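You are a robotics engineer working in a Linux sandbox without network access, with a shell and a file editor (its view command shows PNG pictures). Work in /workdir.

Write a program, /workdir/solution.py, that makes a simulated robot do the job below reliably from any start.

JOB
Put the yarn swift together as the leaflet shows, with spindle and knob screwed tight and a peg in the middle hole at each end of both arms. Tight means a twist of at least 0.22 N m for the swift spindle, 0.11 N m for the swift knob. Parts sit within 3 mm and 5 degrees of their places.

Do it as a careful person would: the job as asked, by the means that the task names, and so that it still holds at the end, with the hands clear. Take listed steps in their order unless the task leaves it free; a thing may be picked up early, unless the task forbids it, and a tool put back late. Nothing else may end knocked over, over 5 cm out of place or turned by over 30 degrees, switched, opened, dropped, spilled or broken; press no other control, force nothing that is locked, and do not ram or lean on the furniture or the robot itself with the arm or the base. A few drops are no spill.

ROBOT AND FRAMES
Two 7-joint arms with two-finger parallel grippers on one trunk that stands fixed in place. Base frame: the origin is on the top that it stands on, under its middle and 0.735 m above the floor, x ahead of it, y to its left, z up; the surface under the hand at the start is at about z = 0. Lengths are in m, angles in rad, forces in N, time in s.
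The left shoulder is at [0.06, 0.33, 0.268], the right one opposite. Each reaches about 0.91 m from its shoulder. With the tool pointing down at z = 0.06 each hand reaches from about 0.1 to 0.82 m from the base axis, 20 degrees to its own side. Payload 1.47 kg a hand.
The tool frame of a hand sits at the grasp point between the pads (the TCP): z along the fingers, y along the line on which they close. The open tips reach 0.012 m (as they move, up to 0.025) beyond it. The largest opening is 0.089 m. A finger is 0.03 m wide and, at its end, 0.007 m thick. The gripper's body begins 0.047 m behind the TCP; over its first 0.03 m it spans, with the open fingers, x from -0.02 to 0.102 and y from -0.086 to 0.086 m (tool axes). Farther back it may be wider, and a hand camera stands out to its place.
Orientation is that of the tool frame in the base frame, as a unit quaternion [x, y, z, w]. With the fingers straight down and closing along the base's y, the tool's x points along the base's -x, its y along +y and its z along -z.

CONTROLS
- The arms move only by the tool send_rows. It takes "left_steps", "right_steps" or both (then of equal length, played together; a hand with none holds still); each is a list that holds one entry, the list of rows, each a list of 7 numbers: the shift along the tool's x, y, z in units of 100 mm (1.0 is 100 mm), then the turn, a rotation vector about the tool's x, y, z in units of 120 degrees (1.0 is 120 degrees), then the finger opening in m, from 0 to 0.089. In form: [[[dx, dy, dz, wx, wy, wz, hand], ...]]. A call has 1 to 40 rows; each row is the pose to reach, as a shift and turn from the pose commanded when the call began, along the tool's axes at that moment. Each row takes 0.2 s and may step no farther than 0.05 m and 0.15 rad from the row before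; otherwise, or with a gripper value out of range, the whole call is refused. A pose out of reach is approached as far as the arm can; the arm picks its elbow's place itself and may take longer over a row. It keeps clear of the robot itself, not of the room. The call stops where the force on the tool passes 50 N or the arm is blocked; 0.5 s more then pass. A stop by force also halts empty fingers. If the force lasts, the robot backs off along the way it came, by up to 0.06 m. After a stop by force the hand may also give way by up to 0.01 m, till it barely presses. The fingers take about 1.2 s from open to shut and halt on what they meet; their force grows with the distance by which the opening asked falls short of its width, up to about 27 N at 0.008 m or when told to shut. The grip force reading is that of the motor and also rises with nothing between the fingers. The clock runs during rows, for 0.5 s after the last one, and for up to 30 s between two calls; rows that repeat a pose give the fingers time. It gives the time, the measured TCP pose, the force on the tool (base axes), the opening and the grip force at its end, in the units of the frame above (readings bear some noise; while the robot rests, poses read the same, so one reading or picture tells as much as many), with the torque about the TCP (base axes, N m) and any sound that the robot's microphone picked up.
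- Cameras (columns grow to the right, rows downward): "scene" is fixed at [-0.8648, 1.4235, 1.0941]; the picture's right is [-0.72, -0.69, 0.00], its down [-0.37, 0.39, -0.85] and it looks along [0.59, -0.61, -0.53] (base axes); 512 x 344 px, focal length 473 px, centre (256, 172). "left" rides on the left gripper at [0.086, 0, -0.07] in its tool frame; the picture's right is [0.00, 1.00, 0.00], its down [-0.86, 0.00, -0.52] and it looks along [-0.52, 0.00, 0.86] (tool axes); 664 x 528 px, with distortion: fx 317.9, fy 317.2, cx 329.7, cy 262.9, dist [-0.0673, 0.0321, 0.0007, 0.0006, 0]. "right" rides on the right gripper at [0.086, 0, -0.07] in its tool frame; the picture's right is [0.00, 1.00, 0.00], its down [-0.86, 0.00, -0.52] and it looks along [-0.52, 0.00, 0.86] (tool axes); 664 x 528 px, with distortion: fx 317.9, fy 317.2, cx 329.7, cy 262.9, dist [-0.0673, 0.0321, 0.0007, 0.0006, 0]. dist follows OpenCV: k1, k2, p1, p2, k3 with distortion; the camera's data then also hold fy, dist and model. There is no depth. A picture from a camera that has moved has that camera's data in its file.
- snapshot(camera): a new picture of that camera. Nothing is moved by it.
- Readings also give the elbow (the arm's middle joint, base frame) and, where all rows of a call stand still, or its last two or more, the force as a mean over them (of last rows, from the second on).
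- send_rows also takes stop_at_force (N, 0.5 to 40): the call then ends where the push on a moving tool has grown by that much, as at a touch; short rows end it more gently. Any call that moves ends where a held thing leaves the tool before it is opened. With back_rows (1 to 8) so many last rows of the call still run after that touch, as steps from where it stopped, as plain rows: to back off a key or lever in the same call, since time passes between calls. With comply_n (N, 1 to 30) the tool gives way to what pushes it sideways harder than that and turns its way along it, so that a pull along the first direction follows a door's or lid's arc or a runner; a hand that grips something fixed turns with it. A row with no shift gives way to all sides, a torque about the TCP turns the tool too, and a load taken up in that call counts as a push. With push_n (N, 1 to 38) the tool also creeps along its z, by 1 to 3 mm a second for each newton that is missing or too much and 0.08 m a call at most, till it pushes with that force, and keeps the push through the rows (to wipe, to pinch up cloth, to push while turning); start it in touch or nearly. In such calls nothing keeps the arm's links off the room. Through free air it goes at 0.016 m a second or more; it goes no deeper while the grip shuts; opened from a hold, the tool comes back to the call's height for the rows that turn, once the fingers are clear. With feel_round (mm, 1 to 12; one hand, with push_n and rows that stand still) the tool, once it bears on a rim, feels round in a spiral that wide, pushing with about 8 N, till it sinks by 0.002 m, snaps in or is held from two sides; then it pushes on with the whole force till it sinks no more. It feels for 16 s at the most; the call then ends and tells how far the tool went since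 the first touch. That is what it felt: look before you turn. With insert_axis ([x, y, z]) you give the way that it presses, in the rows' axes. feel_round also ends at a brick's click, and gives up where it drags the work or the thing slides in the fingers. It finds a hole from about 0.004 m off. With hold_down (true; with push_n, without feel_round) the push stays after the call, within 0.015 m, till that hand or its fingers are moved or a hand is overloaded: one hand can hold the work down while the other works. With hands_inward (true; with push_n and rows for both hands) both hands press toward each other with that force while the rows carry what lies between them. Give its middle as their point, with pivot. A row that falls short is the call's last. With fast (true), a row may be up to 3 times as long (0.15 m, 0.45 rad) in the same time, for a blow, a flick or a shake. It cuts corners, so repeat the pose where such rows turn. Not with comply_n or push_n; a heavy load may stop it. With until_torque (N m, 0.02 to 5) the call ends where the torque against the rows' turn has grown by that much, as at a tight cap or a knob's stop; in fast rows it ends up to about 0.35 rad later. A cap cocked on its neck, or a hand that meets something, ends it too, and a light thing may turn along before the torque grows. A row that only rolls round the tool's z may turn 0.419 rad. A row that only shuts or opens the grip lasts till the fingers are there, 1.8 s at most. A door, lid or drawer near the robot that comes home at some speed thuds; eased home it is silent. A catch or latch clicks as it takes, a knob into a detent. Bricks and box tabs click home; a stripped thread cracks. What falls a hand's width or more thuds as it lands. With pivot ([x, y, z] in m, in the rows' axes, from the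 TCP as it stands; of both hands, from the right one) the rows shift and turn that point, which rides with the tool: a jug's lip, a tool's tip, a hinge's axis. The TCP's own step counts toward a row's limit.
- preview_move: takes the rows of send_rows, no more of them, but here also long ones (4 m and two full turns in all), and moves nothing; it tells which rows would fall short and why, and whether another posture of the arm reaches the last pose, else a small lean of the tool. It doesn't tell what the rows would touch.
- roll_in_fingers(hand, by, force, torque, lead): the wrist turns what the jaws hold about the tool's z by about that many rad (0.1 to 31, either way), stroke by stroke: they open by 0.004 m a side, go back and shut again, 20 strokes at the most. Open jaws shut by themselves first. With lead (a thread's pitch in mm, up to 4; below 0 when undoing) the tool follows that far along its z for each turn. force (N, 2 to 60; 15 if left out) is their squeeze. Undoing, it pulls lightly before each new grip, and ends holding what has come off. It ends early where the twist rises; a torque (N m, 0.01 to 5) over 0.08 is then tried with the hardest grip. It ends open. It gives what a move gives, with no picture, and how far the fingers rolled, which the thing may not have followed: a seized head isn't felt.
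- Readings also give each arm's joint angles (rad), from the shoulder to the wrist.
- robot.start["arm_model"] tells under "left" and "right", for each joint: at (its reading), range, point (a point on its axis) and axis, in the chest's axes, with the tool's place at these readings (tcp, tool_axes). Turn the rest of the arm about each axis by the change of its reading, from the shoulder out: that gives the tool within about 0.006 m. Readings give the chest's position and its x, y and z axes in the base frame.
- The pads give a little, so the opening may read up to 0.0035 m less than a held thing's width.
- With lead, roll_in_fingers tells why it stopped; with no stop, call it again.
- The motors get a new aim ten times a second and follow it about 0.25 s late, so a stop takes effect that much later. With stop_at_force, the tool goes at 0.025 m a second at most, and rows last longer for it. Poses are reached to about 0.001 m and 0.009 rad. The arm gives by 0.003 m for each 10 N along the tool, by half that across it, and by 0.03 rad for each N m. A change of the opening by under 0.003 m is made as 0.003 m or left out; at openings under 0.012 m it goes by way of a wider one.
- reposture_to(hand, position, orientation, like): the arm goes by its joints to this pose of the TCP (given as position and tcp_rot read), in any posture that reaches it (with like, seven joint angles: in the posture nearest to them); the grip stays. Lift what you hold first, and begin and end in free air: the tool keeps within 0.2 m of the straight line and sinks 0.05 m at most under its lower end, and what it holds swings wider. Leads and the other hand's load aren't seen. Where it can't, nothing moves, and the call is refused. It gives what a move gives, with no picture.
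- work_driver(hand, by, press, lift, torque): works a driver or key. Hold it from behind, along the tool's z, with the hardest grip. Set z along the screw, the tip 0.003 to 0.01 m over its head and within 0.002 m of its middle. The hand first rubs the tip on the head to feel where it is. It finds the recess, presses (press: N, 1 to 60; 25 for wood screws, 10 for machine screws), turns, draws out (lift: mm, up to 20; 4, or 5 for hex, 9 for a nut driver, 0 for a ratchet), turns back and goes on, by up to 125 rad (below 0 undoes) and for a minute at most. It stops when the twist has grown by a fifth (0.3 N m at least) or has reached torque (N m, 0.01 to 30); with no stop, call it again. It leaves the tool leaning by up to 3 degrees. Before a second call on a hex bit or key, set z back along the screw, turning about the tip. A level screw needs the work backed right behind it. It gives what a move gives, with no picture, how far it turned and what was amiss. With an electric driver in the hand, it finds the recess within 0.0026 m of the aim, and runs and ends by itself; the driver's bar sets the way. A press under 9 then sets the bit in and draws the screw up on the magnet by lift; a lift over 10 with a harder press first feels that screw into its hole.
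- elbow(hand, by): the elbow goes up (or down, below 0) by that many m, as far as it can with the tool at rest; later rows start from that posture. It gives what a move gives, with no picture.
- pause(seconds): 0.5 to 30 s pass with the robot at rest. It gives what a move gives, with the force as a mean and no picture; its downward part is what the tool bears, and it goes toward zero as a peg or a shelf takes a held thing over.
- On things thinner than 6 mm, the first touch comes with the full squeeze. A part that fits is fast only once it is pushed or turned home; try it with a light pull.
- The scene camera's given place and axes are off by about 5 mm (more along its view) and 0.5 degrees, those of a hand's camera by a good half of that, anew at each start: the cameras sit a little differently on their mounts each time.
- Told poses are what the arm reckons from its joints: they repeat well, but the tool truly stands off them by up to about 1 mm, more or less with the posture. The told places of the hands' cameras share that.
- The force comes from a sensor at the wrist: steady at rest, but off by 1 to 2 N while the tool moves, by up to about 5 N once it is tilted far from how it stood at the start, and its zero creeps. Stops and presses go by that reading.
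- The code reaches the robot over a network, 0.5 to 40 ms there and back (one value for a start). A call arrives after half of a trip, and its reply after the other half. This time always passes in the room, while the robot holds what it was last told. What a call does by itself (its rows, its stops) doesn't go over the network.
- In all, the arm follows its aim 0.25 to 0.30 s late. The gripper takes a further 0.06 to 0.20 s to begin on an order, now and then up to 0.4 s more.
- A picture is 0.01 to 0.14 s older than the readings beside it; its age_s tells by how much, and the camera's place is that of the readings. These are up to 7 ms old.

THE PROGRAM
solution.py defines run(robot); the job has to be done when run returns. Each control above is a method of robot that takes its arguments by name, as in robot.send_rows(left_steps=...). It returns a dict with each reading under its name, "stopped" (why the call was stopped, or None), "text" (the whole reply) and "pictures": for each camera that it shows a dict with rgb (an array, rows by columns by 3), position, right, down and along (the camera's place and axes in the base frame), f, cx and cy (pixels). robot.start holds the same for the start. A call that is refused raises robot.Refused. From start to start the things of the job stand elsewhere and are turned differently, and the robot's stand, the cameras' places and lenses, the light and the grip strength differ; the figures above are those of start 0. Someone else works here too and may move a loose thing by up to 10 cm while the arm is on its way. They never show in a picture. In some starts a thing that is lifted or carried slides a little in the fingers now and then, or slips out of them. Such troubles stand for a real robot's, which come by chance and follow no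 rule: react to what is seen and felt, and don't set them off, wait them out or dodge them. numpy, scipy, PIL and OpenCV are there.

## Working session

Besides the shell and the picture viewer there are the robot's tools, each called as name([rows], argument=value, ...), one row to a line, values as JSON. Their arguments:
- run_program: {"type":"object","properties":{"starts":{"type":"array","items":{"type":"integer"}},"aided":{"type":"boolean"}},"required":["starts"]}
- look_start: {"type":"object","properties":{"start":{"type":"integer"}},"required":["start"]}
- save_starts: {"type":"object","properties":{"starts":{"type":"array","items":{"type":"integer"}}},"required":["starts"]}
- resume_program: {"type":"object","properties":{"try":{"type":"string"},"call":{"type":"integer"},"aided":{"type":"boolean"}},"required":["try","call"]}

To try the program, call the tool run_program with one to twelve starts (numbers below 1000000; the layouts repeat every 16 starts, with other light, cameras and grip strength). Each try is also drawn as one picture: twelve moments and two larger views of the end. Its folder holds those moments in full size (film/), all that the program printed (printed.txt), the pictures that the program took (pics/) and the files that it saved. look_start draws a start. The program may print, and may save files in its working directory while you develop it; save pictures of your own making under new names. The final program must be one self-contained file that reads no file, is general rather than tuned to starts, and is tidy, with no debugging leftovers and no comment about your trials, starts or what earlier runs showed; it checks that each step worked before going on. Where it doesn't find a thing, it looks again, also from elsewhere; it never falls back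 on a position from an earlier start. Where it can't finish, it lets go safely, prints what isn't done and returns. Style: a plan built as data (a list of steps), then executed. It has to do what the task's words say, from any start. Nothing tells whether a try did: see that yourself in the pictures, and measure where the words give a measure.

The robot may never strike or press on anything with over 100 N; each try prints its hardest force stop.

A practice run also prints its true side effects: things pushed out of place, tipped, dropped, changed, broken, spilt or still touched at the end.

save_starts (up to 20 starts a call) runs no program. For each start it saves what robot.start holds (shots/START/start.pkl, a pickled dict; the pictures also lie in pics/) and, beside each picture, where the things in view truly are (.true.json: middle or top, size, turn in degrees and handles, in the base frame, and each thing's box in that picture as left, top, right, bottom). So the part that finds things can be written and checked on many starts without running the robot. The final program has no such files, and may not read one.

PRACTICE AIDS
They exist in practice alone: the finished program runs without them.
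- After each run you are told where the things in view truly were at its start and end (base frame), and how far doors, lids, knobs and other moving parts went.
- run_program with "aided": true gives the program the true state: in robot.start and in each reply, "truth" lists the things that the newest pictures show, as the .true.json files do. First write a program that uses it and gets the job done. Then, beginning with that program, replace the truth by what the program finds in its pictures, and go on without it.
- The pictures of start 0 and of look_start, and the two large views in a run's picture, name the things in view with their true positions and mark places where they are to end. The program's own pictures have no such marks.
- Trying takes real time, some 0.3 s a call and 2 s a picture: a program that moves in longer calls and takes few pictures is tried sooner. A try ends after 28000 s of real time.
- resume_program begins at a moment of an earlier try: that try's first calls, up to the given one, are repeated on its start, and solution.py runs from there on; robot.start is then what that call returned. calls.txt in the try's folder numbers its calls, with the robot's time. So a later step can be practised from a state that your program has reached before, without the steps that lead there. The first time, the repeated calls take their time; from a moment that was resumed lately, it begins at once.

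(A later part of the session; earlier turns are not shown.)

run_program(starts=[32,33,34,36,38,39,40,41,42,44,45,47], aided=true)

```text
start 32: the program ran to its end; ended at 1129 s after 546 calls; force stops 0; side effects: none; picture: runs/032_start32/film.png
truly, at the start (base frame, m): upper swift foot middle [0.28, 0.614, 0.019], turned -106.0 degrees; bearing ring middle [0.094, 0.521, 0.004], turned 94.0 degrees; bearing ring middle [0.038, 0.538, 0.004], turned -152.0 degrees; swift arm middle [0.394, 0.492, 0.018], turned -84.0 degrees; swift arm middle [0.405, -0.045, 0.018], turned -90.0 degrees; swift peg middle [0.29, -0.06, 0.062], turned -90.0 degrees; swift peg middle [0.29, -0.108, 0.062], turned -90.0 degrees; swift peg middle [0.29, -0.156, 0.062], turned -90.0 degrees; swift peg middle [0.29, -0.204, 0.062], turned -90.0 degrees; swift spindle middle [0.211, 0.286, 0.026], turned -87.0 degrees; swift knob middle [0.232, -0.086, 0.021], turned -77.0 degrees; lower swift foot middle [0.29, 0.2, 0.02], turned -90.0 degrees; green work board middle [0.29, 0.2, 0.014], turned -90.0 degrees; yarn swift leaflet middle [0.569, 0.268, 0.133], turned -90.0 degrees
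truly, at the end (base frame, m): upper swift foot middle [0.291, 0.201, 0.02], turned -180.0 degrees; bearing ring middle [0.291, 0.201, 0.085], turned 89.0 degrees; swift arm middle [0.292, 0.201, 0.072], turned -90.0 degrees; swift arm middle [0.292, 0.201, 0.072], turned 180.0 degrees; swift peg middle [0.292, 0.346, 0.115], turned -28.0 degrees; swift peg middle [0.291, 0.056, 0.115], turned -139.0 degrees; swift peg middle [0.147, 0.202, 0.115], turned -176.0 degrees; swift peg middle [0.437, 0.199, 0.115], turned -121.0 degrees; swift spindle middle [0.291, 0.201, 0.057], turned -2.0 degrees; swift knob middle [0.291, 0.201, 0.102], turned 178.0 degrees
The swift is put together.
calls 546 shots 106 sim 1129 cpu 122

start 33: the program ran to its end; ended at 1108 s after 525 calls; force stops 0; side effects: none; picture: runs/032_start33/film.png
truly, at the start (base frame, m): upper swift foot middle [0.349, 0.376, 0.019], turned 65.0 degrees; bearing ring middle [0.245, 0.327, 0.013], turned 41.0 degrees; bearing ring middle [0.178, 0.334, 0.009], turned -132.0 degrees; swift arm middle [0.455, 0.195, 0.018], turned -90.0 degrees; swift arm middle [0.455, -0.295, 0.018], turned -90.0 degrees; swift peg middle [0.34, -0.31, 0.062], turned -90.0 degrees; swift peg middle [0.34, -0.358, 0.062], turned -90.0 degrees; swift peg middle [0.34, -0.406, 0.062], turned -90.0 degrees; swift peg middle [0.34, -0.454, 0.062], turned -90.0 degrees; swift knob middle [0.244, -0.331, 0.021], turned -78.0 degrees; yarn swift leaflet middle [0.616, -0.145, 0.133], turned -92.0 degrees; lower swift foot middle [0.34, -0.05, 0.02], turned -90.0 degrees; green work board middle [0.34, -0.05, 0.014], turned -90.0 degrees
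truly, at the end (base frame, m): upper swift foot middle [0.339, -0.049, 0.02], turned 1.0 degrees; bearing ring middle [0.339, -0.05, 0.085], turned -137.0 degrees; swift arm middle [0.339, -0.049, 0.072], turned -90.0 degrees; swift arm middle [0.339, -0.049, 0.072], turned 179.0 degrees; swift peg middle [0.338, -0.194, 0.115], turned -90.0 degrees; swift peg middle [0.484, -0.05, 0.115], turned 3.0 degrees; swift peg middle [0.339, 0.096, 0.115], turned -77.0 degrees; swift peg middle [0.194, -0.048, 0.115], turned 30.0 degrees; swift spindle middle [0.339, -0.049, 0.057], turned -2.0 degrees; swift knob middle [0.339, -0.049, 0.102], turned -40.0 degrees
put lower ring: the lower ring is not between the fingers
The swift is put together.
calls 525 shots 106 sim 1108 cpu 185

start 34: the program ran to its end; ended at 1233 s after 587 calls; force stops 0; side effects: none; picture: runs/032_start34/film.png
truly, at the start (base frame, m): upper swift foot middle [0.192, 0.233, 0.02], turned -88.0 degrees; bearing ring middle [0.158, 0.517, 0.013], turned -175.0 degrees; bearing ring middle [0.037, 0.532, 0.004], turned 64.0 degrees; swift arm middle [0.363, 0.5, 0.018], turned -82.0 degrees; swift arm middle [0.405, -0.045, 0.018], turned -90.0 degrees; swift peg middle [0.29, -0.06, 0.062], turned -90.0 degrees; swift peg middle [0.29, -0.108, 0.062], turned -90.0 degrees; swift peg middle [0.29, -0.156, 0.062], turned -90.0 degrees; swift peg middle [0.29, -0.204, 0.062], turned -90.0 degrees; swift spindle middle [0.265, 0.505, 0.026], turned 170.0 degrees; swift knob middle [0.212, -0.082, 0.021], turned 158.0 degrees; yarn swift leaflet middle [0.564, 0.216, 0.133], turned -92.0 degrees
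truly, at the end (base frame, m): upper swift foot middle [0.292, 0.199, 0.02], turned 0.0 degrees; bearing ring middle [0.292, 0.199, 0.085], turned 65.0 degrees; swift arm middle [0.292, 0.199, 0.072], turned -90.0 degrees; swift arm middle [0.292, 0.199, 0.072], turned 1.0 degrees; swift peg middle [0.294, 0.054, 0.115], turned -137.0 degrees; swift peg middle [0.291, 0.344, 0.115], turned -30.0 degrees; swift peg middle [0.147, 0.196, 0.115], turned 173.0 degrees; swift peg middle [0.438, 0.202, 0.115], turned -115.0 degrees; swift spindle middle [0.292, 0.199, 0.057], turned -125.0 degrees; swift knob middle [0.292, 0.199, 0.102], turned 40.0 degrees
put upper foot: the upper foot slipped out of the right hand
put upper foot: the upper foot slipped out of the right hand
The swift is put together.
calls 587 shots 117 sim 1233 cpu 133

start 36: the program ran to its end; ended at 2131 s after 848 calls; force stops 0; side effects: none; picture: runs/032_start36/film.png
truly, at the start (base frame, m): upper swift foot middle [0.401, 0.27, 0.02], turned -89.0 degrees; bearing ring middle [0.172, 0.353, 0.004], turned -43.0 degrees; swift arm middle [0.455, 0.295, 0.018], turned -90.0 degrees; swift arm middle [0.455, -0.195, 0.018], turned -90.0 degrees; swift peg middle [0.34, -0.21, 0.062], turned -90.0 degrees; swift peg middle [0.34, -0.258, 0.062], turned -90.0 degrees; swift peg middle [0.34, -0.306, 0.062], turned -90.0 degrees; swift peg middle [0.34, -0.354, 0.062], turned -90.0 degrees; swift spindle middle [0.194, 0.178, 0.026], turned -160.0 degrees; swift knob middle [0.232, -0.228, 0.021], turned -117.0 degrees; lower swift foot middle [0.34, 0.05, 0.02], turned -90.0 degrees; green work board middle [0.34, 0.05, 0.014], turned -90.0 degrees; yarn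 swift leaflet middle [0.612, 0.068, 0.133], turned -87.0 degrees
truly, at the end (base frame, m): upper swift foot middle [0.34, 0.051, 0.02], turned 1.0 degrees; swift arm middle [0.341, 0.052, 0.072], turned -90.0 degrees; swift arm middle [0.34, 0.052, 0.072], turned 180.0 degrees; swift peg middle [0.341, 0.197, 0.115], turned -25.0 degrees; swift peg middle [0.341, -0.093, 0.115], turned -104.0 degrees; swift peg middle [0.195, 0.052, 0.115], turned 0.0 degrees; swift peg middle [0.342, -0.334, 0.037], turned -177.0 degrees; swift spindle middle [0.341, 0.051, 0.057], turned -127.0 degrees; swift knob middle [0.341, 0.051, 0.102], turned 53.0 degrees
put lower ring: the lower ring slipped out of the left hand
put lower ring: the lower ring is not between the fingers
put upper ring: the upper ring slipped out of the left hand
put peg 4: the peg 4 is not seen in the fingers as it was taken
put peg 4: the peg 4 is nowhere to be seen
put peg 4: no hand has a free way to the peg 4
put peg 4: no hand has a free way to the peg 4
Not done: put peg 4, square arms, inspect
calls 848 shots 212 sim 2131 cpu 577

start 38: the program ran to its end; ended at 1137 s after 528 calls; force stops 0; side effects: none; picture: runs/032_start38/film.png
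truly, at the start (base frame, m): upper swift foot middle [0.298, 0.448, 0.02], turned -2.0 degrees; bearing ring middle [0.156, 0.381, 0.004], turned -168.0 degrees; bearing ring middle [0.246, 0.382, 0.013], turned -127.0 degrees; swift arm middle [0.455, 0.295, 0.018], turned -90.0 degrees; swift arm middle [0.455, -0.195, 0.018], turned -90.0 degrees; swift peg middle [0.34, -0.21, 0.062], turned -90.0 degrees; swift peg middle [0.34, -0.258, 0.062], turned -90.0 degrees; swift peg middle [0.34, -0.306, 0.062], turned -90.0 degrees; swift peg middle [0.34, -0.354, 0.062], turned -90.0 degrees; swift spindle middle [0.253, 0.245, 0.026], turned -29.0 degrees; swift knob middle [0.227, -0.245, 0.021], turned -35.0 degrees; lower swift foot middle [0.34, 0.05, 0.02], turned -90.0 degrees; green work board middle [0.34, 0.05, 0.014], turned -90.0 degrees; yarn swift leaflet middle [0.612, 0.031, 0.133], turned -89.0 degrees
truly, at the end (base frame, m): upper swift foot middle [0.341, 0.051, 0.02], turned 180.0 degrees; swift arm middle [0.342, 0.051, 0.072], turned -89.0 degrees; swift arm middle [0.342, 0.051, 0.072], turned -179.0 degrees; swift peg middle [0.34, 0.195, 0.115], turned -30.0 degrees; swift peg middle [0.343, -0.094, 0.115], turned -106.0 degrees; swift peg middle [0.196, 0.049, 0.115], turned 0.0 degrees; swift peg middle [0.487, 0.052, 0.115], turned -8.0 degrees; swift knob middle [0.341, 0.051, 0.102], turned -98.0 degrees
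put peg 1: the left hand was held up on its way
The swift is put together.
calls 528 shots 102 sim 1137 cpu 130

start 39: the program ran to its end; ended at 585 s after 285 calls; force stops 0; side effects: none; picture: runs/032_start39/film.png
truly, at the start (base frame, m): upper swift foot middle [0.322, 0.454, 0.019], turned -99.0 degrees; bearing ring middle [0.159, 0.334, 0.013], turned 66.0 degrees; swift arm middle [0.405, 0.295, 0.018], turned -90.0 degrees; swift arm middle [0.405, -0.195, 0.018], turned -90.0 degrees; swift peg middle [0.29, -0.21, 0.062], turned -90.0 degrees; swift peg middle [0.29, -0.258, 0.062], turned -90.0 degrees; swift peg middle [0.29, -0.306, 0.062], turned -90.0 degrees; swift peg middle [0.29, -0.354, 0.062], turned -90.0 degrees; swift spindle middle [0.187, 0.142, 0.026], turned -40.0 degrees; swift knob middle [0.195, -0.25, 0.021], turned -90.0 degrees; yarn swift leaflet middle [0.56, 0.05, 0.133], turned -90.0 degrees; lower swift foot middle [0.29, 0.05, 0.02], turned -90.0 degrees; green work board middle [0.29, 0.05, 0.014], turned -90.0 degrees
truly, at the end (base frame, m): upper swift foot middle [0.291, 0.05, 0.02], turned 180.0 degrees; bearing ring middle [0.159, 0.334, 0.013], turned 66.0 degrees; swift arm middle [0.291, 0.05, 0.072], turned -90.0 degrees; swift arm middle [0.291, 0.049, 0.072], turned 0.0 degrees; swift peg middle [0.29, -0.21, 0.062], turned -90.0 degrees; swift peg middle [0.29, -0.258, 0.062], turned -90.0 degrees; swift peg middle [0.29, -0.306, 0.062], turned -90.0 degrees; swift peg middle [0.29, -0.354, 0.062], turned -90.0 degrees; swift spindle middle [0.291, 0.05, 0.057], turned 19.0 degrees; swift knob middle [0.195, -0.25, 0.021], turned -90.0 degrees
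put upper ring: no hand has a free way to the upper ring
put upper ring: no hand has a free way to the upper ring
put upper ring: no hand has a free way to the upper ring
put upper ring: no hand has a free way to the upper ring
Not done: put upper ring, put knob, screw knob, centre knob, tighten knob, square arms, put peg 1, put peg 2, put peg 3, put peg 4, square arms, inspect
calls 285 shots 48 sim 584 cpu 67

start 40: the program ran to its end; ended at 1276 s after 600 calls; force stops 0; side effects: none; picture: runs/032_start40/film.png
truly, at the start (base frame, m): upper swift foot middle [0.358, 0.443, 0.02], turned 113.0 degrees; swift arm middle [0.455, 0.345, 0.018], turned -90.0 degrees; swift arm middle [0.455, -0.145, 0.018], turned -90.0 degrees; swift peg middle [0.34, -0.16, 0.062], turned -90.0 degrees; swift peg middle [0.34, -0.208, 0.062], turned -90.0 degrees; swift peg middle [0.34, -0.256, 0.062], turned -90.0 degrees; swift peg middle [0.34, -0.304, 0.062], turned -90.0 degrees; swift spindle middle [0.268, 0.196, 0.026], turned -7.0 degrees; swift knob middle [0.245, -0.2, 0.021], turned -90.0 degrees; lower swift foot middle [0.34, 0.1, 0.02], turned -90.0 degrees; green work board middle [0.34, 0.1, 0.014], turned -90.0 degrees; yarn swift leaflet middle [0.609, 0.208, 0.133], turned -91.0 degrees
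truly, at the end (base frame, m): upper swift foot middle [0.339, 0.1, 0.02], turned 179.0 degrees; bearing ring middle [0.339, 0.099, 0.085], turned -39.0 degrees; swift arm middle [0.339, 0.099, 0.072], turned -92.0 degrees; swift arm middle [0.339, 0.099, 0.072], turned -2.0 degrees; swift peg middle [0.344, 0.244, 0.115], turned -29.0 degrees; swift peg middle [0.484, 0.094, 0.115], turned -124.0 degrees; swift peg middle [0.334, -0.046, 0.115], turned -110.0 degrees; swift peg middle [0.194, 0.104, 0.115], turned 0.0 degrees; swift spindle middle [0.339, 0.099, 0.057], turned 132.0 degrees; swift knob middle [0.339, 0.099, 0.102], turned -171.0 degrees
put knob: the knob does not go into its place
The swift is put together.
calls 600 shots 108 sim 1276 cpu 129

start 41: the program ran to its end; ended at 2388 s after 947 calls; force stops 0; side effects: swift peg2 on the floor; picture: runs/032_start41/film.png
truly, at the start (base frame, m): upper swift foot middle [0.303, 0.525, 0.019], turned -63.0 degrees; bearing ring middle [0.187, 0.552, 0.012], turned 65.0 degrees; swift arm middle [0.455, 0.345, 0.018], turned -90.0 degrees; swift arm middle [0.455, -0.145, 0.018], turned -90.0 degrees; swift peg middle [0.34, -0.16, 0.062], turned -90.0 degrees; swift peg middle [0.34, -0.208, 0.062], turned -90.0 degrees; swift peg middle [0.34, -0.256, 0.062], turned -90.0 degrees; swift peg middle [0.34, -0.304, 0.062], turned -90.0 degrees; swift spindle middle [0.21, 0.281, 0.026], turned 82.0 degrees; swift knob middle [0.205, -0.187, 0.021], turned 47.0 degrees; lower swift foot middle [0.34, 0.1, 0.02], turned -90.0 degrees; green work board middle [0.34, 0.1, 0.014], turned -90.0 degrees; yarn swift leaflet middle [0.623, 0.064, 0.133], turned -90.0 degrees
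truly, at the end (base frame, m): upper swift foot middle [0.34, 0.102, 0.02], turned -179.0 degrees; bearing ring middle [0.34, 0.101, 0.085], turned 47.0 degrees; swift arm middle [0.341, 0.101, 0.072], turned -89.0 degrees; swift arm middle [0.341, 0.101, 0.072], turned 1.0 degrees; swift peg middle [0.339, 0.246, 0.115], turned -34.0 degrees; swift peg middle [0.196, 0.1, 0.115], turned -33.0 degrees; swift peg middle [0.342, -0.043, 0.115], turned -94.0 degrees; swift spindle middle [0.34, 0.101, 0.057], turned 170.0 degrees; swift knob middle [0.34, 0.101, 0.102], turned -127.0 degrees
put spindle: the spindle slipped out of the left hand
put lower ring: the lower ring slipped out of the left hand
put peg 2: the peg 2 is not seen in the fingers as it was taken
put peg 4: the peg 4 is nowhere to be seen
put peg 4: the peg 4 is nowhere to be seen
put peg 4: the peg 4 is nowhere to be seen
put peg 4: the peg 4 is nowhere to be seen
Not done: put peg 4, square arms, inspect
calls 947 shots 258 sim 2388 cpu 830

start 42: the program ran to its end; ended at 1036 s after 488 calls; force stops 0; side effects: none; picture: runs/032_start42/film.png
truly, at the start (base frame, m): upper swift foot middle [0.251, 0.202, 0.02], turned 90.0 degrees; bearing ring middle [0.181, 0.453, 0.009], turned -74.0 degrees; swift arm middle [0.455, 0.395, 0.018], turned -90.0 degrees; swift arm middle [0.455, -0.095, 0.018], turned -90.0 degrees; swift peg middle [0.34, -0.11, 0.062], turned -90.0 degrees; swift peg middle [0.34, -0.158, 0.062], turned -90.0 degrees; swift peg middle [0.34, -0.206, 0.062], turned -90.0 degrees; swift peg middle [0.34, -0.254, 0.062], turned -90.0 degrees; swift spindle middle [0.304, 0.42, 0.026], turned -45.0 degrees; swift knob middle [0.275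, -0.147, 0.021], turned -113.0 degrees; lower swift foot middle [0.34, 0.15, 0.02], turned -90.0 degrees; yarn swift leaflet middle [0.614, 0.145, 0.133], turned -91.0 degrees; green work board middle [0.34, 0.15, 0.014], turned -90.0 degrees
truly, at the end (base frame, m): upper swift foot middle [0.34, 0.149, 0.02], turned 0.0 degrees; bearing ring middle [0.341, 0.149, 0.085], turned -72.0 degrees; swift arm middle [0.341, 0.149, 0.072], turned -91.0 degrees; swift arm middle [0.341, 0.149, 0.072], turned -1.0 degrees; swift peg middle [0.195, 0.15, 0.115], turned -117.0 degrees; swift peg middle [0.343, 0.293, 0.115], turned -31.0 degrees; swift peg middle [0.486, 0.147, 0.115], turned -122.0 degrees; swift peg middle [0.338, 0.004, 0.115], turned -106.0 degrees; swift spindle middle [0.341, 0.149, 0.057], turned 180.0 degrees; swift knob middle [0.341, 0.149, 0.102], turned 127.0 degrees
The swift is put together.
calls 488 shots 101 sim 1036 cpu 137

start 44: the program ran to its end; ended at 1279 s after 603 calls; force stops 0; side effects: none; picture: runs/032_start44/film.png
truly, at the start (base frame, m): upper swift foot middle [0.214, -0.04, 0.019], turned 130.0 degrees; bearing ring middle [0.175, 0.173, 0.008], turned -121.0 degrees; bearing ring middle [0.127, 0.239, 0.004], turned -175.0 degrees; swift arm middle [0.43, 0.209, 0.018], turned 98.0 degrees; swift arm middle [0.455, -0.395, 0.018], turned -90.0 degrees; swift peg middle [0.34, -0.41, 0.062], turned -90.0 degrees; swift peg middle [0.34, -0.458, 0.062], turned -90.0 degrees; swift peg middle [0.34, -0.506, 0.062], turned -90.0 degrees; swift peg middle [0.34, -0.554, 0.062], turned -90.0 degrees; swift spindle middle [0.293, 0.194, 0.026], turned 8.0 degrees; swift knob middle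 [0.18, -0.432, 0.017], turned -91.0 degrees; yarn swift leaflet middle [0.614, -0.172, 0.133], turned -89.0 degrees; lower swift foot middle [0.34, -0.15, 0.02], turned -90.0 degrees; green work board middle [0.34, -0.15, 0.014], turned -90.0 degrees
truly, at the end (base frame, m): upper swift foot middle [0.342, -0.15, 0.02], turned 180.0 degrees; bearing ring middle [0.341, -0.151, 0.085], turned -105.0 degrees; swift arm middle [0.342, -0.15, 0.072], turned 90.0 degrees; swift arm middle [0.342, -0.15, 0.072], turned 0.0 degrees; swift peg middle [0.342, -0.005, 0.115], turned -80.0 degrees; swift peg middle [0.487, -0.149, 0.115], turned -152.0 degrees; swift peg middle [0.197, -0.151, 0.115], turned -148.0 degrees; swift peg middle [0.343, -0.295, 0.115], turned -39.0 degrees; swift spindle middle [0.342, -0.151, 0.057], turned 29.0 degrees; swift knob middle [0.342, -0.151, 0.102], turned 30.0 degrees
put upper foot: the upper foot slipped out of the left hand
put upper ring: the upper ring slipped out of the left hand
screw knob: the left hand was held up on its way
The swift is put together.
calls 603 shots 122 sim 1279 cpu 133

start 45: the program ran to its end; ended at 221 s after 93 calls; force stops 0; side effects: none; picture: runs/032_start45/film.png
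truly, at the start (base frame, m): upper swift foot middle [0.132, 0.069, 0.017], turned -100.0 degrees; bearing ring middle [0.208, 0.328, 0.013], turned 88.0 degrees; swift arm middle [0.351, 0.326, 0.018], turned -90.0 degrees; swift arm middle [0.405, -0.245, 0.018], turned -90.0 degrees; swift peg middle [0.29, -0.26, 0.062], turned -90.0 degrees; swift peg middle [0.29, -0.308, 0.062], turned -90.0 degrees; swift peg middle [0.29, -0.356, 0.062], turned -90.0 degrees; swift peg middle [0.29, -0.404, 0.062], turned -90.0 degrees; swift knob middle [0.195, -0.3, 0.021], turned -90.0 degrees; yarn swift leaflet middle [0.562, 0.025, 0.133], turned -93.0 degrees; lower swift foot middle [0.29, 0.0, 0.02], turned -90.0 degrees; green work board middle [0.29, 0.0, 0.014], turned -90.0 degrees
truly, at the end (base frame, m): upper swift foot middle [0.131, 0.061, 0.017], turned -97.0 degrees; bearing ring middle [0.208, 0.328, 0.013], turned 88.0 degrees; swift arm middle [0.351, 0.326, 0.018], turned -90.0 degrees; swift arm middle [0.405, -0.245, 0.018], turned -90.0 degrees; swift peg middle [0.29, -0.26, 0.062], turned -90.0 degrees; swift peg middle [0.29, -0.308, 0.062], turned -90.0 degrees; swift peg middle [0.29, -0.356, 0.062], turned -90.0 degrees; swift peg middle [0.29, -0.404, 0.062], turned -90.0 degrees; swift knob middle [0.195, -0.3, 0.021], turned -90.0 degrees
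put upper foot: the upper foot slipped out of the left hand
put upper foot: no hand has a free way to set the upper foot down
put upper foot: no hand has a free way to set the upper foot down
put upper foot: no hand has a free way to set the upper foot down
no hand has a free way to set the upper foot down
Not done: put upper foot, put spindle, screw spindle, centre spindle, tighten spindle, put lower ring, put lower arm, put upper arm, put upper ring, put knob, screw knob, centre knob, tighten knob, square arms, put peg 1, put peg 2, put peg 3, put peg 4, square arms, inspect
calls 93 shots 27 sim 221 cpu 40

start 47: the program ran to its end; ended at 674 s after 323 calls; force stops 0; side effects: none; picture: runs/032_start47/film.png
truly, at the start (base frame, m): upper swift foot middle [0.354, 0.211, 0.02], turned -73.0 degrees; bearing ring middle [0.24, 0.366, 0.013], turned 83.0 degrees; swift arm middle [0.455, 0.195, 0.018], turned -90.0 degrees; swift arm middle [0.455, -0.295, 0.018], turned -90.0 degrees; swift peg middle [0.34, -0.31, 0.062], turned -90.0 degrees; swift peg middle [0.34, -0.358, 0.062], turned -90.0 degrees; swift peg middle [0.34, -0.406, 0.062], turned -90.0 degrees; swift peg middle [0.34, -0.454, 0.062], turned -90.0 degrees; swift spindle middle [0.233, -0.01, 0.026], turned 3.0 degrees; swift knob middle [0.298, -0.361, 0.021], turned 79.0 degrees; yarn swift leaflet middle [0.608, -0.074, 0.133], turned -90.0 degrees; lower swift foot middle [0.34, -0.05, 0.02], turned -90.0 degrees; green work board middle [0.34, -0.05, 0.014], turned -90.0 degrees
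truly, at the end (base frame, m): upper swift foot middle [0.342, -0.048, 0.02], turned 179.0 degrees; bearing ring middle [0.06, 0.249, 0.004], turned 169.0 degrees; swift arm middle [0.342, -0.048, 0.072], turned -91.0 degrees; swift arm middle [0.342, -0.048, 0.072], turned 179.0 degrees; swift peg middle [0.34, -0.31, 0.062], turned -90.0 degrees; swift peg middle [0.34, -0.358, 0.062], turned -90.0 degrees; swift peg middle [0.34, -0.406, 0.062], turned -90.0 degrees; swift peg middle [0.34, -0.454, 0.062], turned -90.0 degrees; swift spindle middle [0.342, -0.048, 0.057], turned 134.0 degrees; swift knob middle [0.298, -0.361, 0.021], turned 79.0 degrees
put upper ring: no hand has a free way to the upper ring
put upper ring: no hand has a free way to the upper ring
put upper ring: no hand has a free way to the upper ring
put upper ring: no hand has a free way to the upper ring
Not done: put upper ring, put knob, screw knob, centre knob, tighten knob, square arms, put peg 1, put peg 2, put peg 3, put peg 4, square arms, inspect
calls 323 shots 53 sim 672 cpu 162
```

```bash
cd /workdir; cat lg.py; cat sh.py; for s in 32 33 34 36 38 39 40 41 42 44 45 47; do echo "## $s"; grep -nE "^  !|thud|crack" runs/032_start$s/log.txt | cut -c1-170 | head -14; done
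```

```text
"""lg.py RUN from to [all]: compact log between calls"""
import sys,re
run,a,b=sys.argv[1],int(sys.argv[2]),int(sys.argv[3]);al=len(sys.argv)>4;n=0
for l in open(f'/workdir/runs/{run}/log.txt'):
    m=re.match(r'\s+#(\d+) ',l)
    if m: n=int(m.group(1))
    if not a<=n<=b: continue
    if l.startswith('      M') and not (al and sys.argv[4]=='M'): continue
    if m and 'shot' in l: print('  '+l.strip(),end=' ');continue
    if m and not al and '{' not in l and 'stopped' not in l: continue
    if m and not al and 'stopped' not in l and "'stop_at_force': 5}" in l: continue
    l=re.sub(r' T \[[^]]*\]','',l) if not al else l
    l=re.sub(r"\((\w+) hand\)|np\.|'|array| \d+\.\ds$|true \[[^]]*\]",'',l.rstrip())
    l=l.replace('stop_at_force: ','saf').replace('until_torque: ','ut').replace('push_n: ','p').replace('stopped in row ','@').replace('lower ','l').replace('upper ','u').replace('preview: ','pv ').replace(' hand would fall short: ',' ')
    l=re.sub(r' t0\.[0-2]\)',')',l);l=re.sub(r'\s+',' ',l).replace('[ ','[')
    print(l[:int(__import__('os').environ.get('W',210))])
"""sh.py RUN idx[:r:k]... : logged shots with the believed parts (blue on edge / red not)"""
from dev import *
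import _all
def load_shots(run):
    S=pickle.load(open(f'/workdir/runs/{run}/shots.pkl','rb'))
    for s in S:
        if s['pic']['rgb'].ndim<3: s['pic']['rgb']=cv2.imdecode(s['pic']['rgb'],1)
    return S
def vw(s): return View(s['pic'],s['mount'].copy(),s['tcp'],s['w'])
def parts_of(d):
    P={n:Part(n,PARTS.get(n,RACK),T) for n,(T,m) in d.items() if T is not None}
    for n,(T,m) in d.items():
        if m is True: m=next((x.on for x in PLAN if x.part==n),'board')
        if m and n in P: P[n].base=P.get(m,P[n])
    return P
def marked(view,parts,scale=1,gamma=0.75):
    im=draw(view,[],scale,gamma=gamma);S=[silhouettes(view,p) for p in parts]
    for k,p in enumerate(parts):
        o=outline(view,p,S[k],[s for j,g in enumerate(S) if j!=k for s in g])
        if o and len(o[0])>2:
            px=view.project(o[0]);off,st=find_edges(view,px,o[1],o[2],o[4],2)
            for u,a,b in zip(px,off,st): cv2.circle(im,tuple(((u+0.5)*scale-0.5).round().astype(int)),0 if scale<2 else 1,(0,80,255) if abs(a)<1.3 and b>4 else (255,255,0) if b<=4 else (255,0,255),-1)
    return im
if __name__=='__main__':
    S=load_shots(sys.argv[1]);ims=[]
    for a in sys.argv[2:]:
        a=a.split(':');i=int(a[0]);s=S[i];v=vw(s);P=parts_of(s.get('after',s['before']))
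        if len(a)>1:
            r=int(a[1]);k=max(1,round(300/r));im=marked(v,list(P.values()),k)
            c=v.project(P[a[2].replace('_',' ')].middle if len(a)>2 else apply(s['tcp'],[(0,0,0.035)])[0]).round().astype(int);u=min(max(c[0],r),664-r);w=min(max(c[1],r),528-r)
            im=im[(w-r)*k:(w+r)*k,(u-r)*k:(u+r)*k].copy()
        else: im=marked(v,list(P.values()))
        cv2.putText(im,str(i),(5,22),0,0.7,(255,255,255),2);ims.append(im)
    sheet(ims,cols=min(3,len(ims)) if len(ims)!=4 else 2)
## 32
## 33
235:  ! close_on the lower ring is not between the fingers
236:  !! the lower ring is not between the fingers
255:  ! first_in_reach no hand has a free way to the lower ring
## 34
81:  !! the upper foot slipped out of the right hand
116:  !! the upper foot slipped out of the right hand
## 36
276:      #203 485s send l n22  [411.9 264.6 156.2] w0.0 F [ 0.5 -0.2  0.3] T [ 0.04  0.08 -0.02] heard: thud | stopped in row 22 (left hand): the held thing left the too
277:  !! the lower ring slipped out of the left hand
302:  ! close_on the lower ring is not between the fingers
303:  !! the lower ring is not between the fingers
316:  ! first_in_reach no hand has a free way to the lower ring
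474:      #340 780s send l n20  [374. 271. 153.] w0.0 F [ 0.6 -0.2  0. ] T [ 0.04  0.09 -0.01] heard: thud | stopped in row 11 (left hand): the held thing left the tool; 
475:  !! the upper ring slipped out of the left hand
890:  ! sight_load the peg 4 is not seen in the fingers as it was taken
891:  !! the peg 4 is not seen in the fingers as it was taken
1017:  ! first_in_reach no hand has a free way to the peg 4
1049:  ! first_in_reach no hand has a free way to the peg 4
1108:  ! locate the peg 4 is nowhere to be seen
1109:  !! the peg 4 is nowhere to be seen
1172:  ! first_in_reach no hand has a free way to the peg 4
## 38
550:  !! the left hand was held up on its way
## 39
342:  ! first_in_reach no hand has a free way to the upper ring
343:  !! no hand has a free way to the upper ring
364:  ! first_in_reach no hand has a free way to the upper ring
365:  !! no hand has a free way to the upper ring
386:  ! first_in_reach no hand has a free way to the upper ring
387:  !! no hand has a free way to the upper ring
408:  ! first_in_reach no hand has a free way to the upper ring
409:  !! no hand has a free way to the upper ring
## 40
477:  !! the knob does not go into its place
## 41
135:  !! the spindle slipped out of the left hand
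295:      #215 483s send l n22  [389.  280.  155.8] w0.0 F [-0.1 -0.3  0.3] T [0.03 0.   0.  ] heard: thud | stopped in row 19 (left hand): the held thing left the tool; 
296:  !! the lower ring slipped out of the left hand
487:  ! first_in_reach no hand has a free way to the knob
492:  ! first_in_reach no hand has a free way to the knob
497:  ! first_in_reach no hand has a free way to the knob
767:  ! sight_load the peg 2 is not seen in the fingers as it was taken
768:  !! the peg 2 is not seen in the fingers as it was taken
778:      #520 1067s send r n8  [ 379.  -311.8  259.7] w32.8 F [-0.5  0.2  0.2] T [-0.04 -0.03  0.02] heard: thud
1016:  ! locate the peg 4 is nowhere to be seen
1017:  !! the peg 4 is nowhere to be seen
1091:  !! the peg 4 is nowhere to be seen
1165:  !! the peg 4 is nowhere to be seen
1251:  ! first_in_reach no hand has a free way to the peg 4
## 42
## 44
85:  !! the upper foot slipped out of the left hand
417:  !! the upper ring slipped out of the left hand
543:  !! the left hand was held up on its way
## 45
85:  !! the upper foot slipped out of the left hand
105:  ! first_in_reach no hand has a free way to the upper foot
121:  ! first_in_reach no hand has a free way to set the upper foot down
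122:  ! set_down no hand has a free way to set the upper foot down
123:  !! no hand has a free way to set the upper foot down
124:  ! first_in_reach no hand has a free way to set the upper foot down
125:  ! set_down no hand has a free way to set the upper foot down
126:  ! first_in_reach no hand has a free way to set the upper foot down
127:  ! set_down no hand has a free way to set the upper foot down
128:  ! first_in_reach no hand has a free way to set the upper foot down
129:  ! set_down no hand has a free way to set the upper foot down
## 47
392:  ! first_in_reach no hand has a free way to the upper ring
393:  !! no hand has a free way to the upper ring
412:  ! first_in_reach no hand has a free way to the upper ring
413:  !! no hand has a free way to the upper ring
432:  ! first_in_reach no hand has a free way to the upper ring
433:  !! no hand has a free way to the upper ring
452:  ! first_in_reach no hand has a free way to the upper ring
453:  !! no hand has a free way to the upper ring
```

```bash
cd /workdir && sed -n 865,900p runs/032_start36/log.txt | cut -c1-260; echo; sed -n 745,790p runs/032_start41/log.txt | cut -c1-260
```

```text
      #564 shot 111 right
    locate ('peg 4', 'q1.00', '(340.1 -353.6 26.9 y-3.2 t0.0)', 'err [ 0.1  0.4 -0.6] true [0.34, -0.354, 0.062] y-90 t0') 0.2s
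    first_in_reach to the peg 4: R [0.28, -0.08, 0.11, -3.06, 0.0, 0.0] c0.04 0.038  0.0s
      #566 1198s send r n3  [ 340.8 -353.   160.6] w37.6 F [-0.1 -0.7 -0.1] T [ 0.1  -0.01 -0.02] 
      #567 1201s send r n13 {'stop_at_force': 5} [ 341.  -353.1  109.8] w37.6 F [ 0.  -0.5  0.1] T [ 0.07  0.   -0.01] 
      #568 shot 112 right
      #569 1203s send r n1  [ 340.8 -353.1  109.6] w19.6 F [ 0.1 -0.3  0.1] T [ 0.07  0.01 -0.01] 
    close_on ('peg 4', 'sh1.00', '(339.5 -353.8 26.5 y-3.1 t0.1)', 'err [-0.4  0.2 -1. ] true [0.34, -0.354, 0.062] y-90 t1', 'grip', '(-1.1 -0.0 83.1 y3.6 t180.0)') 0.1s
      #570 1205s send r n6  [ 340.9 -353.7  129.8] w19.6 F [ 0.  -0.5 -0.2] T [ 0.07  0.   -0.02] 
    first_in_reach to the place of the peg 4: R [0.57, 0.73, 0.16, -2.25, -0.0, 0.0] c0.24   0.1s
      #572 1209s send r n20  [482.5  52.7 211. ] w19.2 F [ 0.  -0.8 -0.2] T [ 0.11 -0.01 -0.02] 
    first_in_reach to hold the peg 3: L [0.31, -1.12, 0.16, -3.07, 0.0, 0.0] c0.50 0.038  0.1s
      #574 1215s send l n22  [321.8 129.6 318.7] w34.0 F [ 0.3  1.4 -0.3] T [-0.18  0.04 -0.01] 
      #575 1220s send l n22  [194.2  51.5 227. ] w34.0 F [0.6 0.6 0.3] T [-0.06  0.08 -0.01] 
      #576 1222s send l n5  [193.7  51.3 213.9] w34.0 F [ 0.   0.6 -0.5] T [-0.07  0.    0.  ] 
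      #577 1223s send l n1  [193.7  51.3 213.8] w38.0 F [ 0.3  1.  -0.2] T [-0.13  0.05  0.  ] 
      #578 shot 113 left
    sight_swift ('sh0.60', [('lower foot', '0.11', '(340.1 52.7 9.0 y-86.8 t0.0)'), ('lower arm', '0.84', '(340.1 52.7 63.4 y-89.9 t0.0)'), ('upper arm', '0.68', '(340.1 52.7 63.4 y0.1 t0.0)')], 'err [-0.9  1.7 -0. ] true [0.341, 0.051, 0.02] y-90 t0') 20.7s
      #579 1244s send l n3  [195.5  52.8 214. ] w38.0 F [ 0.   0.9 -0.2] T [-0.12  0.01  0.01] 
      #580 1248s send l n13 {'stop_at_force': 5} [195.4  52.8 163.8] w38.0 F [-0.1  1.1 -0.5] T [-0.13 -0.02  0.01] 
      #581 shot 114 left
      #582 1249s send l n1  [195.4  52.8 163.8] w19.2 F [-0.4  1.1 -0.3] T [-0.13 -0.08  0.01] 
    close_on ('peg 3', 'sh0.56', '(195.5 52.1 81.4 y0.0 t0.0)', 'err [0.5 0.1 0.9] true [0.195, 0.052, 0.115] y0 t0', 'grip', '(0.8 0.0 82.4 y-59.9 t179.9)') 0.2s
    hold_peg ('left', array([-0.4,  1.1, -0.3])) 21.7s
      #583 shot 115 right
  ! sight_load the peg 4 is not seen in the fingers as it was taken
  !! the peg 4 is not seen in the fingers as it was taken
      #584 1252s send l n1  [195.4  52.8 163.8] w32.8 F [-0.3  1.1 -0.7] T [-0.14 -0.05  0.01] 
      #585 1254s send l n5  [195.2  53.2 214.1] w32.8 F [-0.3  0.8 -0.7] T [-0.1  -0.04  0.  ] 
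      #586 1259s send l n22  [275.   92.3 320. ] w32.8 F [-0.1  0.5 -1. ] T [-0.04  0.    0.02] 
      #587 1264s send l n22  [202.8 716.  327.3] w32.8 F [-0.2  0.9 -0.8] T [-0.09 -0.03  0.  ] 
      #588 1266s send l n5  [131.3 743.2 330.4] w32.8 F [ 0.3  0.7 -0.8] T [-0.07  0.05  0.01] 
      #589 1270s send r n20  [ 341.2 -354.4  134.8] w19.2 F [-0.1 -1.3 -0.2] T [-0.08  0.05 -0.01] 
      #590 1272s send r n17 {'stop_at_force': 3} [ 341.8 -354.4  123.4] w19.2 F [ 0.5 -2.   0.5] T [-0.07 -0.04  0.  ] stopped in row 8 (right hand): TOUCH
      #591 1274s send r n1  [ 341.  -353.6  123.4] w32.8 F [ 0.2 -0.6 -0.3] T [ 0.09  0.03 -0.01] 
      #592 1275s send r n5  [ 341.4 -354.4  173.7] w32.8 F [ 0.  -0.6 -0.2] T [ 0.09  0.   -0.02] 

    locate ('peg 2', 'q0.78', '(340.5 -255.8 27.0 y-0.4 t0.0)', 'err [ 0.5  0.2 -0.5] true [0.34, -0.256, 0.062] y-90 t0') 0.2s
    first_in_reach to the peg 2: R [0.29, 0.26, 0.11, -3.14, 0.0, 0.0] c0.02 0.038  0.0s
      #496 1014s send r n3  [ 340.7 -256.   159.3] w38.0 F [-0.5  0.   0.5] T [-0.02 -0.05  0.01] 
      #497 1017s send r n13 {'stop_at_force': 5} [ 340.9 -255.8  110.4] w38.0 F [-0.4  0.2  0.3] T [-0.04 -0.04  0.01] 
      #498 shot 96 right
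      #499 1019s send r n1  [ 340.8 -255.9  110.4] w19.5 F [-0.5  0.1  0.3] T [-0.05 -0.04  0.02] 
    close_on ('peg 2', 'sh0.90', '(340.3 -255.7 26.6 y-0.4 t0.0)', 'err [ 0.3  0.3 -0.9] true [0.34, -0.256, 0.062] y-90 t0', 'grip', '(-0.1 0.0 83.8 y15.8 t179.8)') 0.1s
      #500 1020s send r n7  [ 340.3 -256.3  130. ] w19.5 F [-0.7  0.1  0.3] T [-0.03 -0.08  0.01] 
    first_in_reach to the place of the peg 2: R [0.4, 0.79, 0.17, -3.91, 0.0, 0.0] c0.04   0.0s
      #502 1024s send r n15  [343.  -43.9 211.3] w19.1 F [-0.5  0.1  0.4] T [-0.02 -0.03  0.02] 
    first_in_reach to hold the peg 1: L [0.29, -0.29, 0.16, -3.11, 0.0, 0.0] c0.50 0.038  0.1s
      #504 1030s send l n22  [338.7 247.5 212.8] w34.0 F [ 0.4 -0.1  0.3] T [0.02 0.06 0.02] 
      #505 1031s send l n1  [338.7 247.5 212.7] w38.0 F [ 0.3 -0.1  0.2] T [0.02 0.05 0.02] 
      #506 shot 97 left
    sight_swift ('sh0.83', [('lower foot', '0.64', '(340.6 101.1 9.0 y-88.7 t0.0)'), ('lower arm', '0.99', '(340.6 101.1 63.4 y-89.4 t0.0)'), ('upper arm', '0.89', '(340.6 101.1 63.4 y0.9 t0.0)')], 'err [0.6 0.1 0. ] true [0.34, 0.101, 0.02] y-89 t0') 1.2s
      #507 1033s send l n3  [339.9 246.1 212.7] w38.0 F [0.5 0.  0.3] T [0.   0.08 0.02] 
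      #508 1036s send l n13 {'stop_at_force': 5} [339.3 245.5 164.3] w38.0 F [0.4 0.  0.3] T [0.01 0.06 0.02] 
      #509 shot 98 left
      #510 1038s send l n1  [339.3 245.5 164.3] w19.5 F [ 0.4 -0.3  0.3] T [0.03 0.06 0.03] 
    close_on ('peg 1', 'sh0.99', '(339.2 245.5 80.8 y-89.4 t0.1)', 'err [ 0.3 -0.5  0.3] true [0.339, 0.246, 0.115] y-34 t0', 'grip', '(-0.1 -0.0 83.5 y74.1 t179.9)') 0.1s
    hold_peg ('left', array([ 0.4, -0.3,  0.3])) 2.1s
      #511 shot 99 right
  ! sight_load the peg 2 is not seen in the fingers as it was taken
  !! the peg 2 is not seen in the fingers as it was taken
      #512 1041s send l n1  [339.3 245.5 164.3] w34.0 F [ 0.4 -0.2  0.3] T [0.03 0.06 0.02] 
      #513 1042s send l n5  [338.9 245.5 214.6] w34.0 F [ 0.5 -0.1  0.1] T [0.02 0.07 0.02] 
      #514 1048s send l n22  [130.6 743.7 329.9] w33.6 F [ 0.4 -0.3  0.4] T [0.04 0.05 0.01] 
      #515 1051s send r n15  [ 342.7 -255.3  138.4] w19.1 F [-0.8  0.9 10. ] T [-0.01 -0.02  0.  ] 
      #516 1052s send r n18 {'stop_at_force': 3} [ 343.1 -255.6  138.2] w19.1 F [-0.3  0.2  1.4] T [-0.04 -0.05  0.02] stopped in row 3 (right hand): TOUCH
      #517 1053s send r n1  [ 341.1 -255.   138. ] w32.8 F [-0.6  0.3  0.4] T [-0.04 -0.07  0.01] 
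      #518 1055s send r n5  [ 341.4 -255.7  188.6] w32.8 F [-0.8 -0.1  0.3] T [ 0.   -0.09  0.02] 
      #519 shot 100 right
    search ('peg 2', None) 8.3s
      #520 1067s send r n8  [ 379.  -311.8  259.7] w32.8 F [-0.5  0.2  0.2] T [-0.04 -0.03  0.02] heard: thud
      #521 shot 101 right
      #522 1071s send r n13  [ 347.3 -188.3  260.3] w32.8 F [-0.6 -0.1  0.4] T [ 0.01 -0.07  0.02] 
      #523 shot 102 right
    search ('peg 2', None) 10.1s
      #524 1086s send r n22  [ 131.3 -744.3  329.8] w32.8 F [-0.5 -0.2  0.3] T [ 0.02 -0.05  0.02] 
      #525 1086s send r n1  [ 132.3 -743.5  329.5] w32.8 F [-0.6 -0.1  0.2] T [ 0.01 -0.05  0.01] 
      #526 1088s send l n7  [182.2 603.8 329.8] w34.0 F [0.4 0.  0.3] T [0.   0.06 0.02] 
      #527 shot 103 left
      #528 1091s send l n10  [336.4 445.7 329.6] w33.6 F [0.3 0.  0.2] T [0.   0.05 0.02] 
      #529 shot 104 left
      #530 1094s send l n10  [340.9 227.5 330. ] w33.6 F [ 0.3 -0.1  0.3] T [0.01 0.06 0.03] 
      #531 shot 105 left
```

```bash
cd /workdir && python sh.py 032_start36 115 116 && cp pics/a.png pics/b.png && python sh.py 032_start41 99 100 
```

```text
(no output)
```

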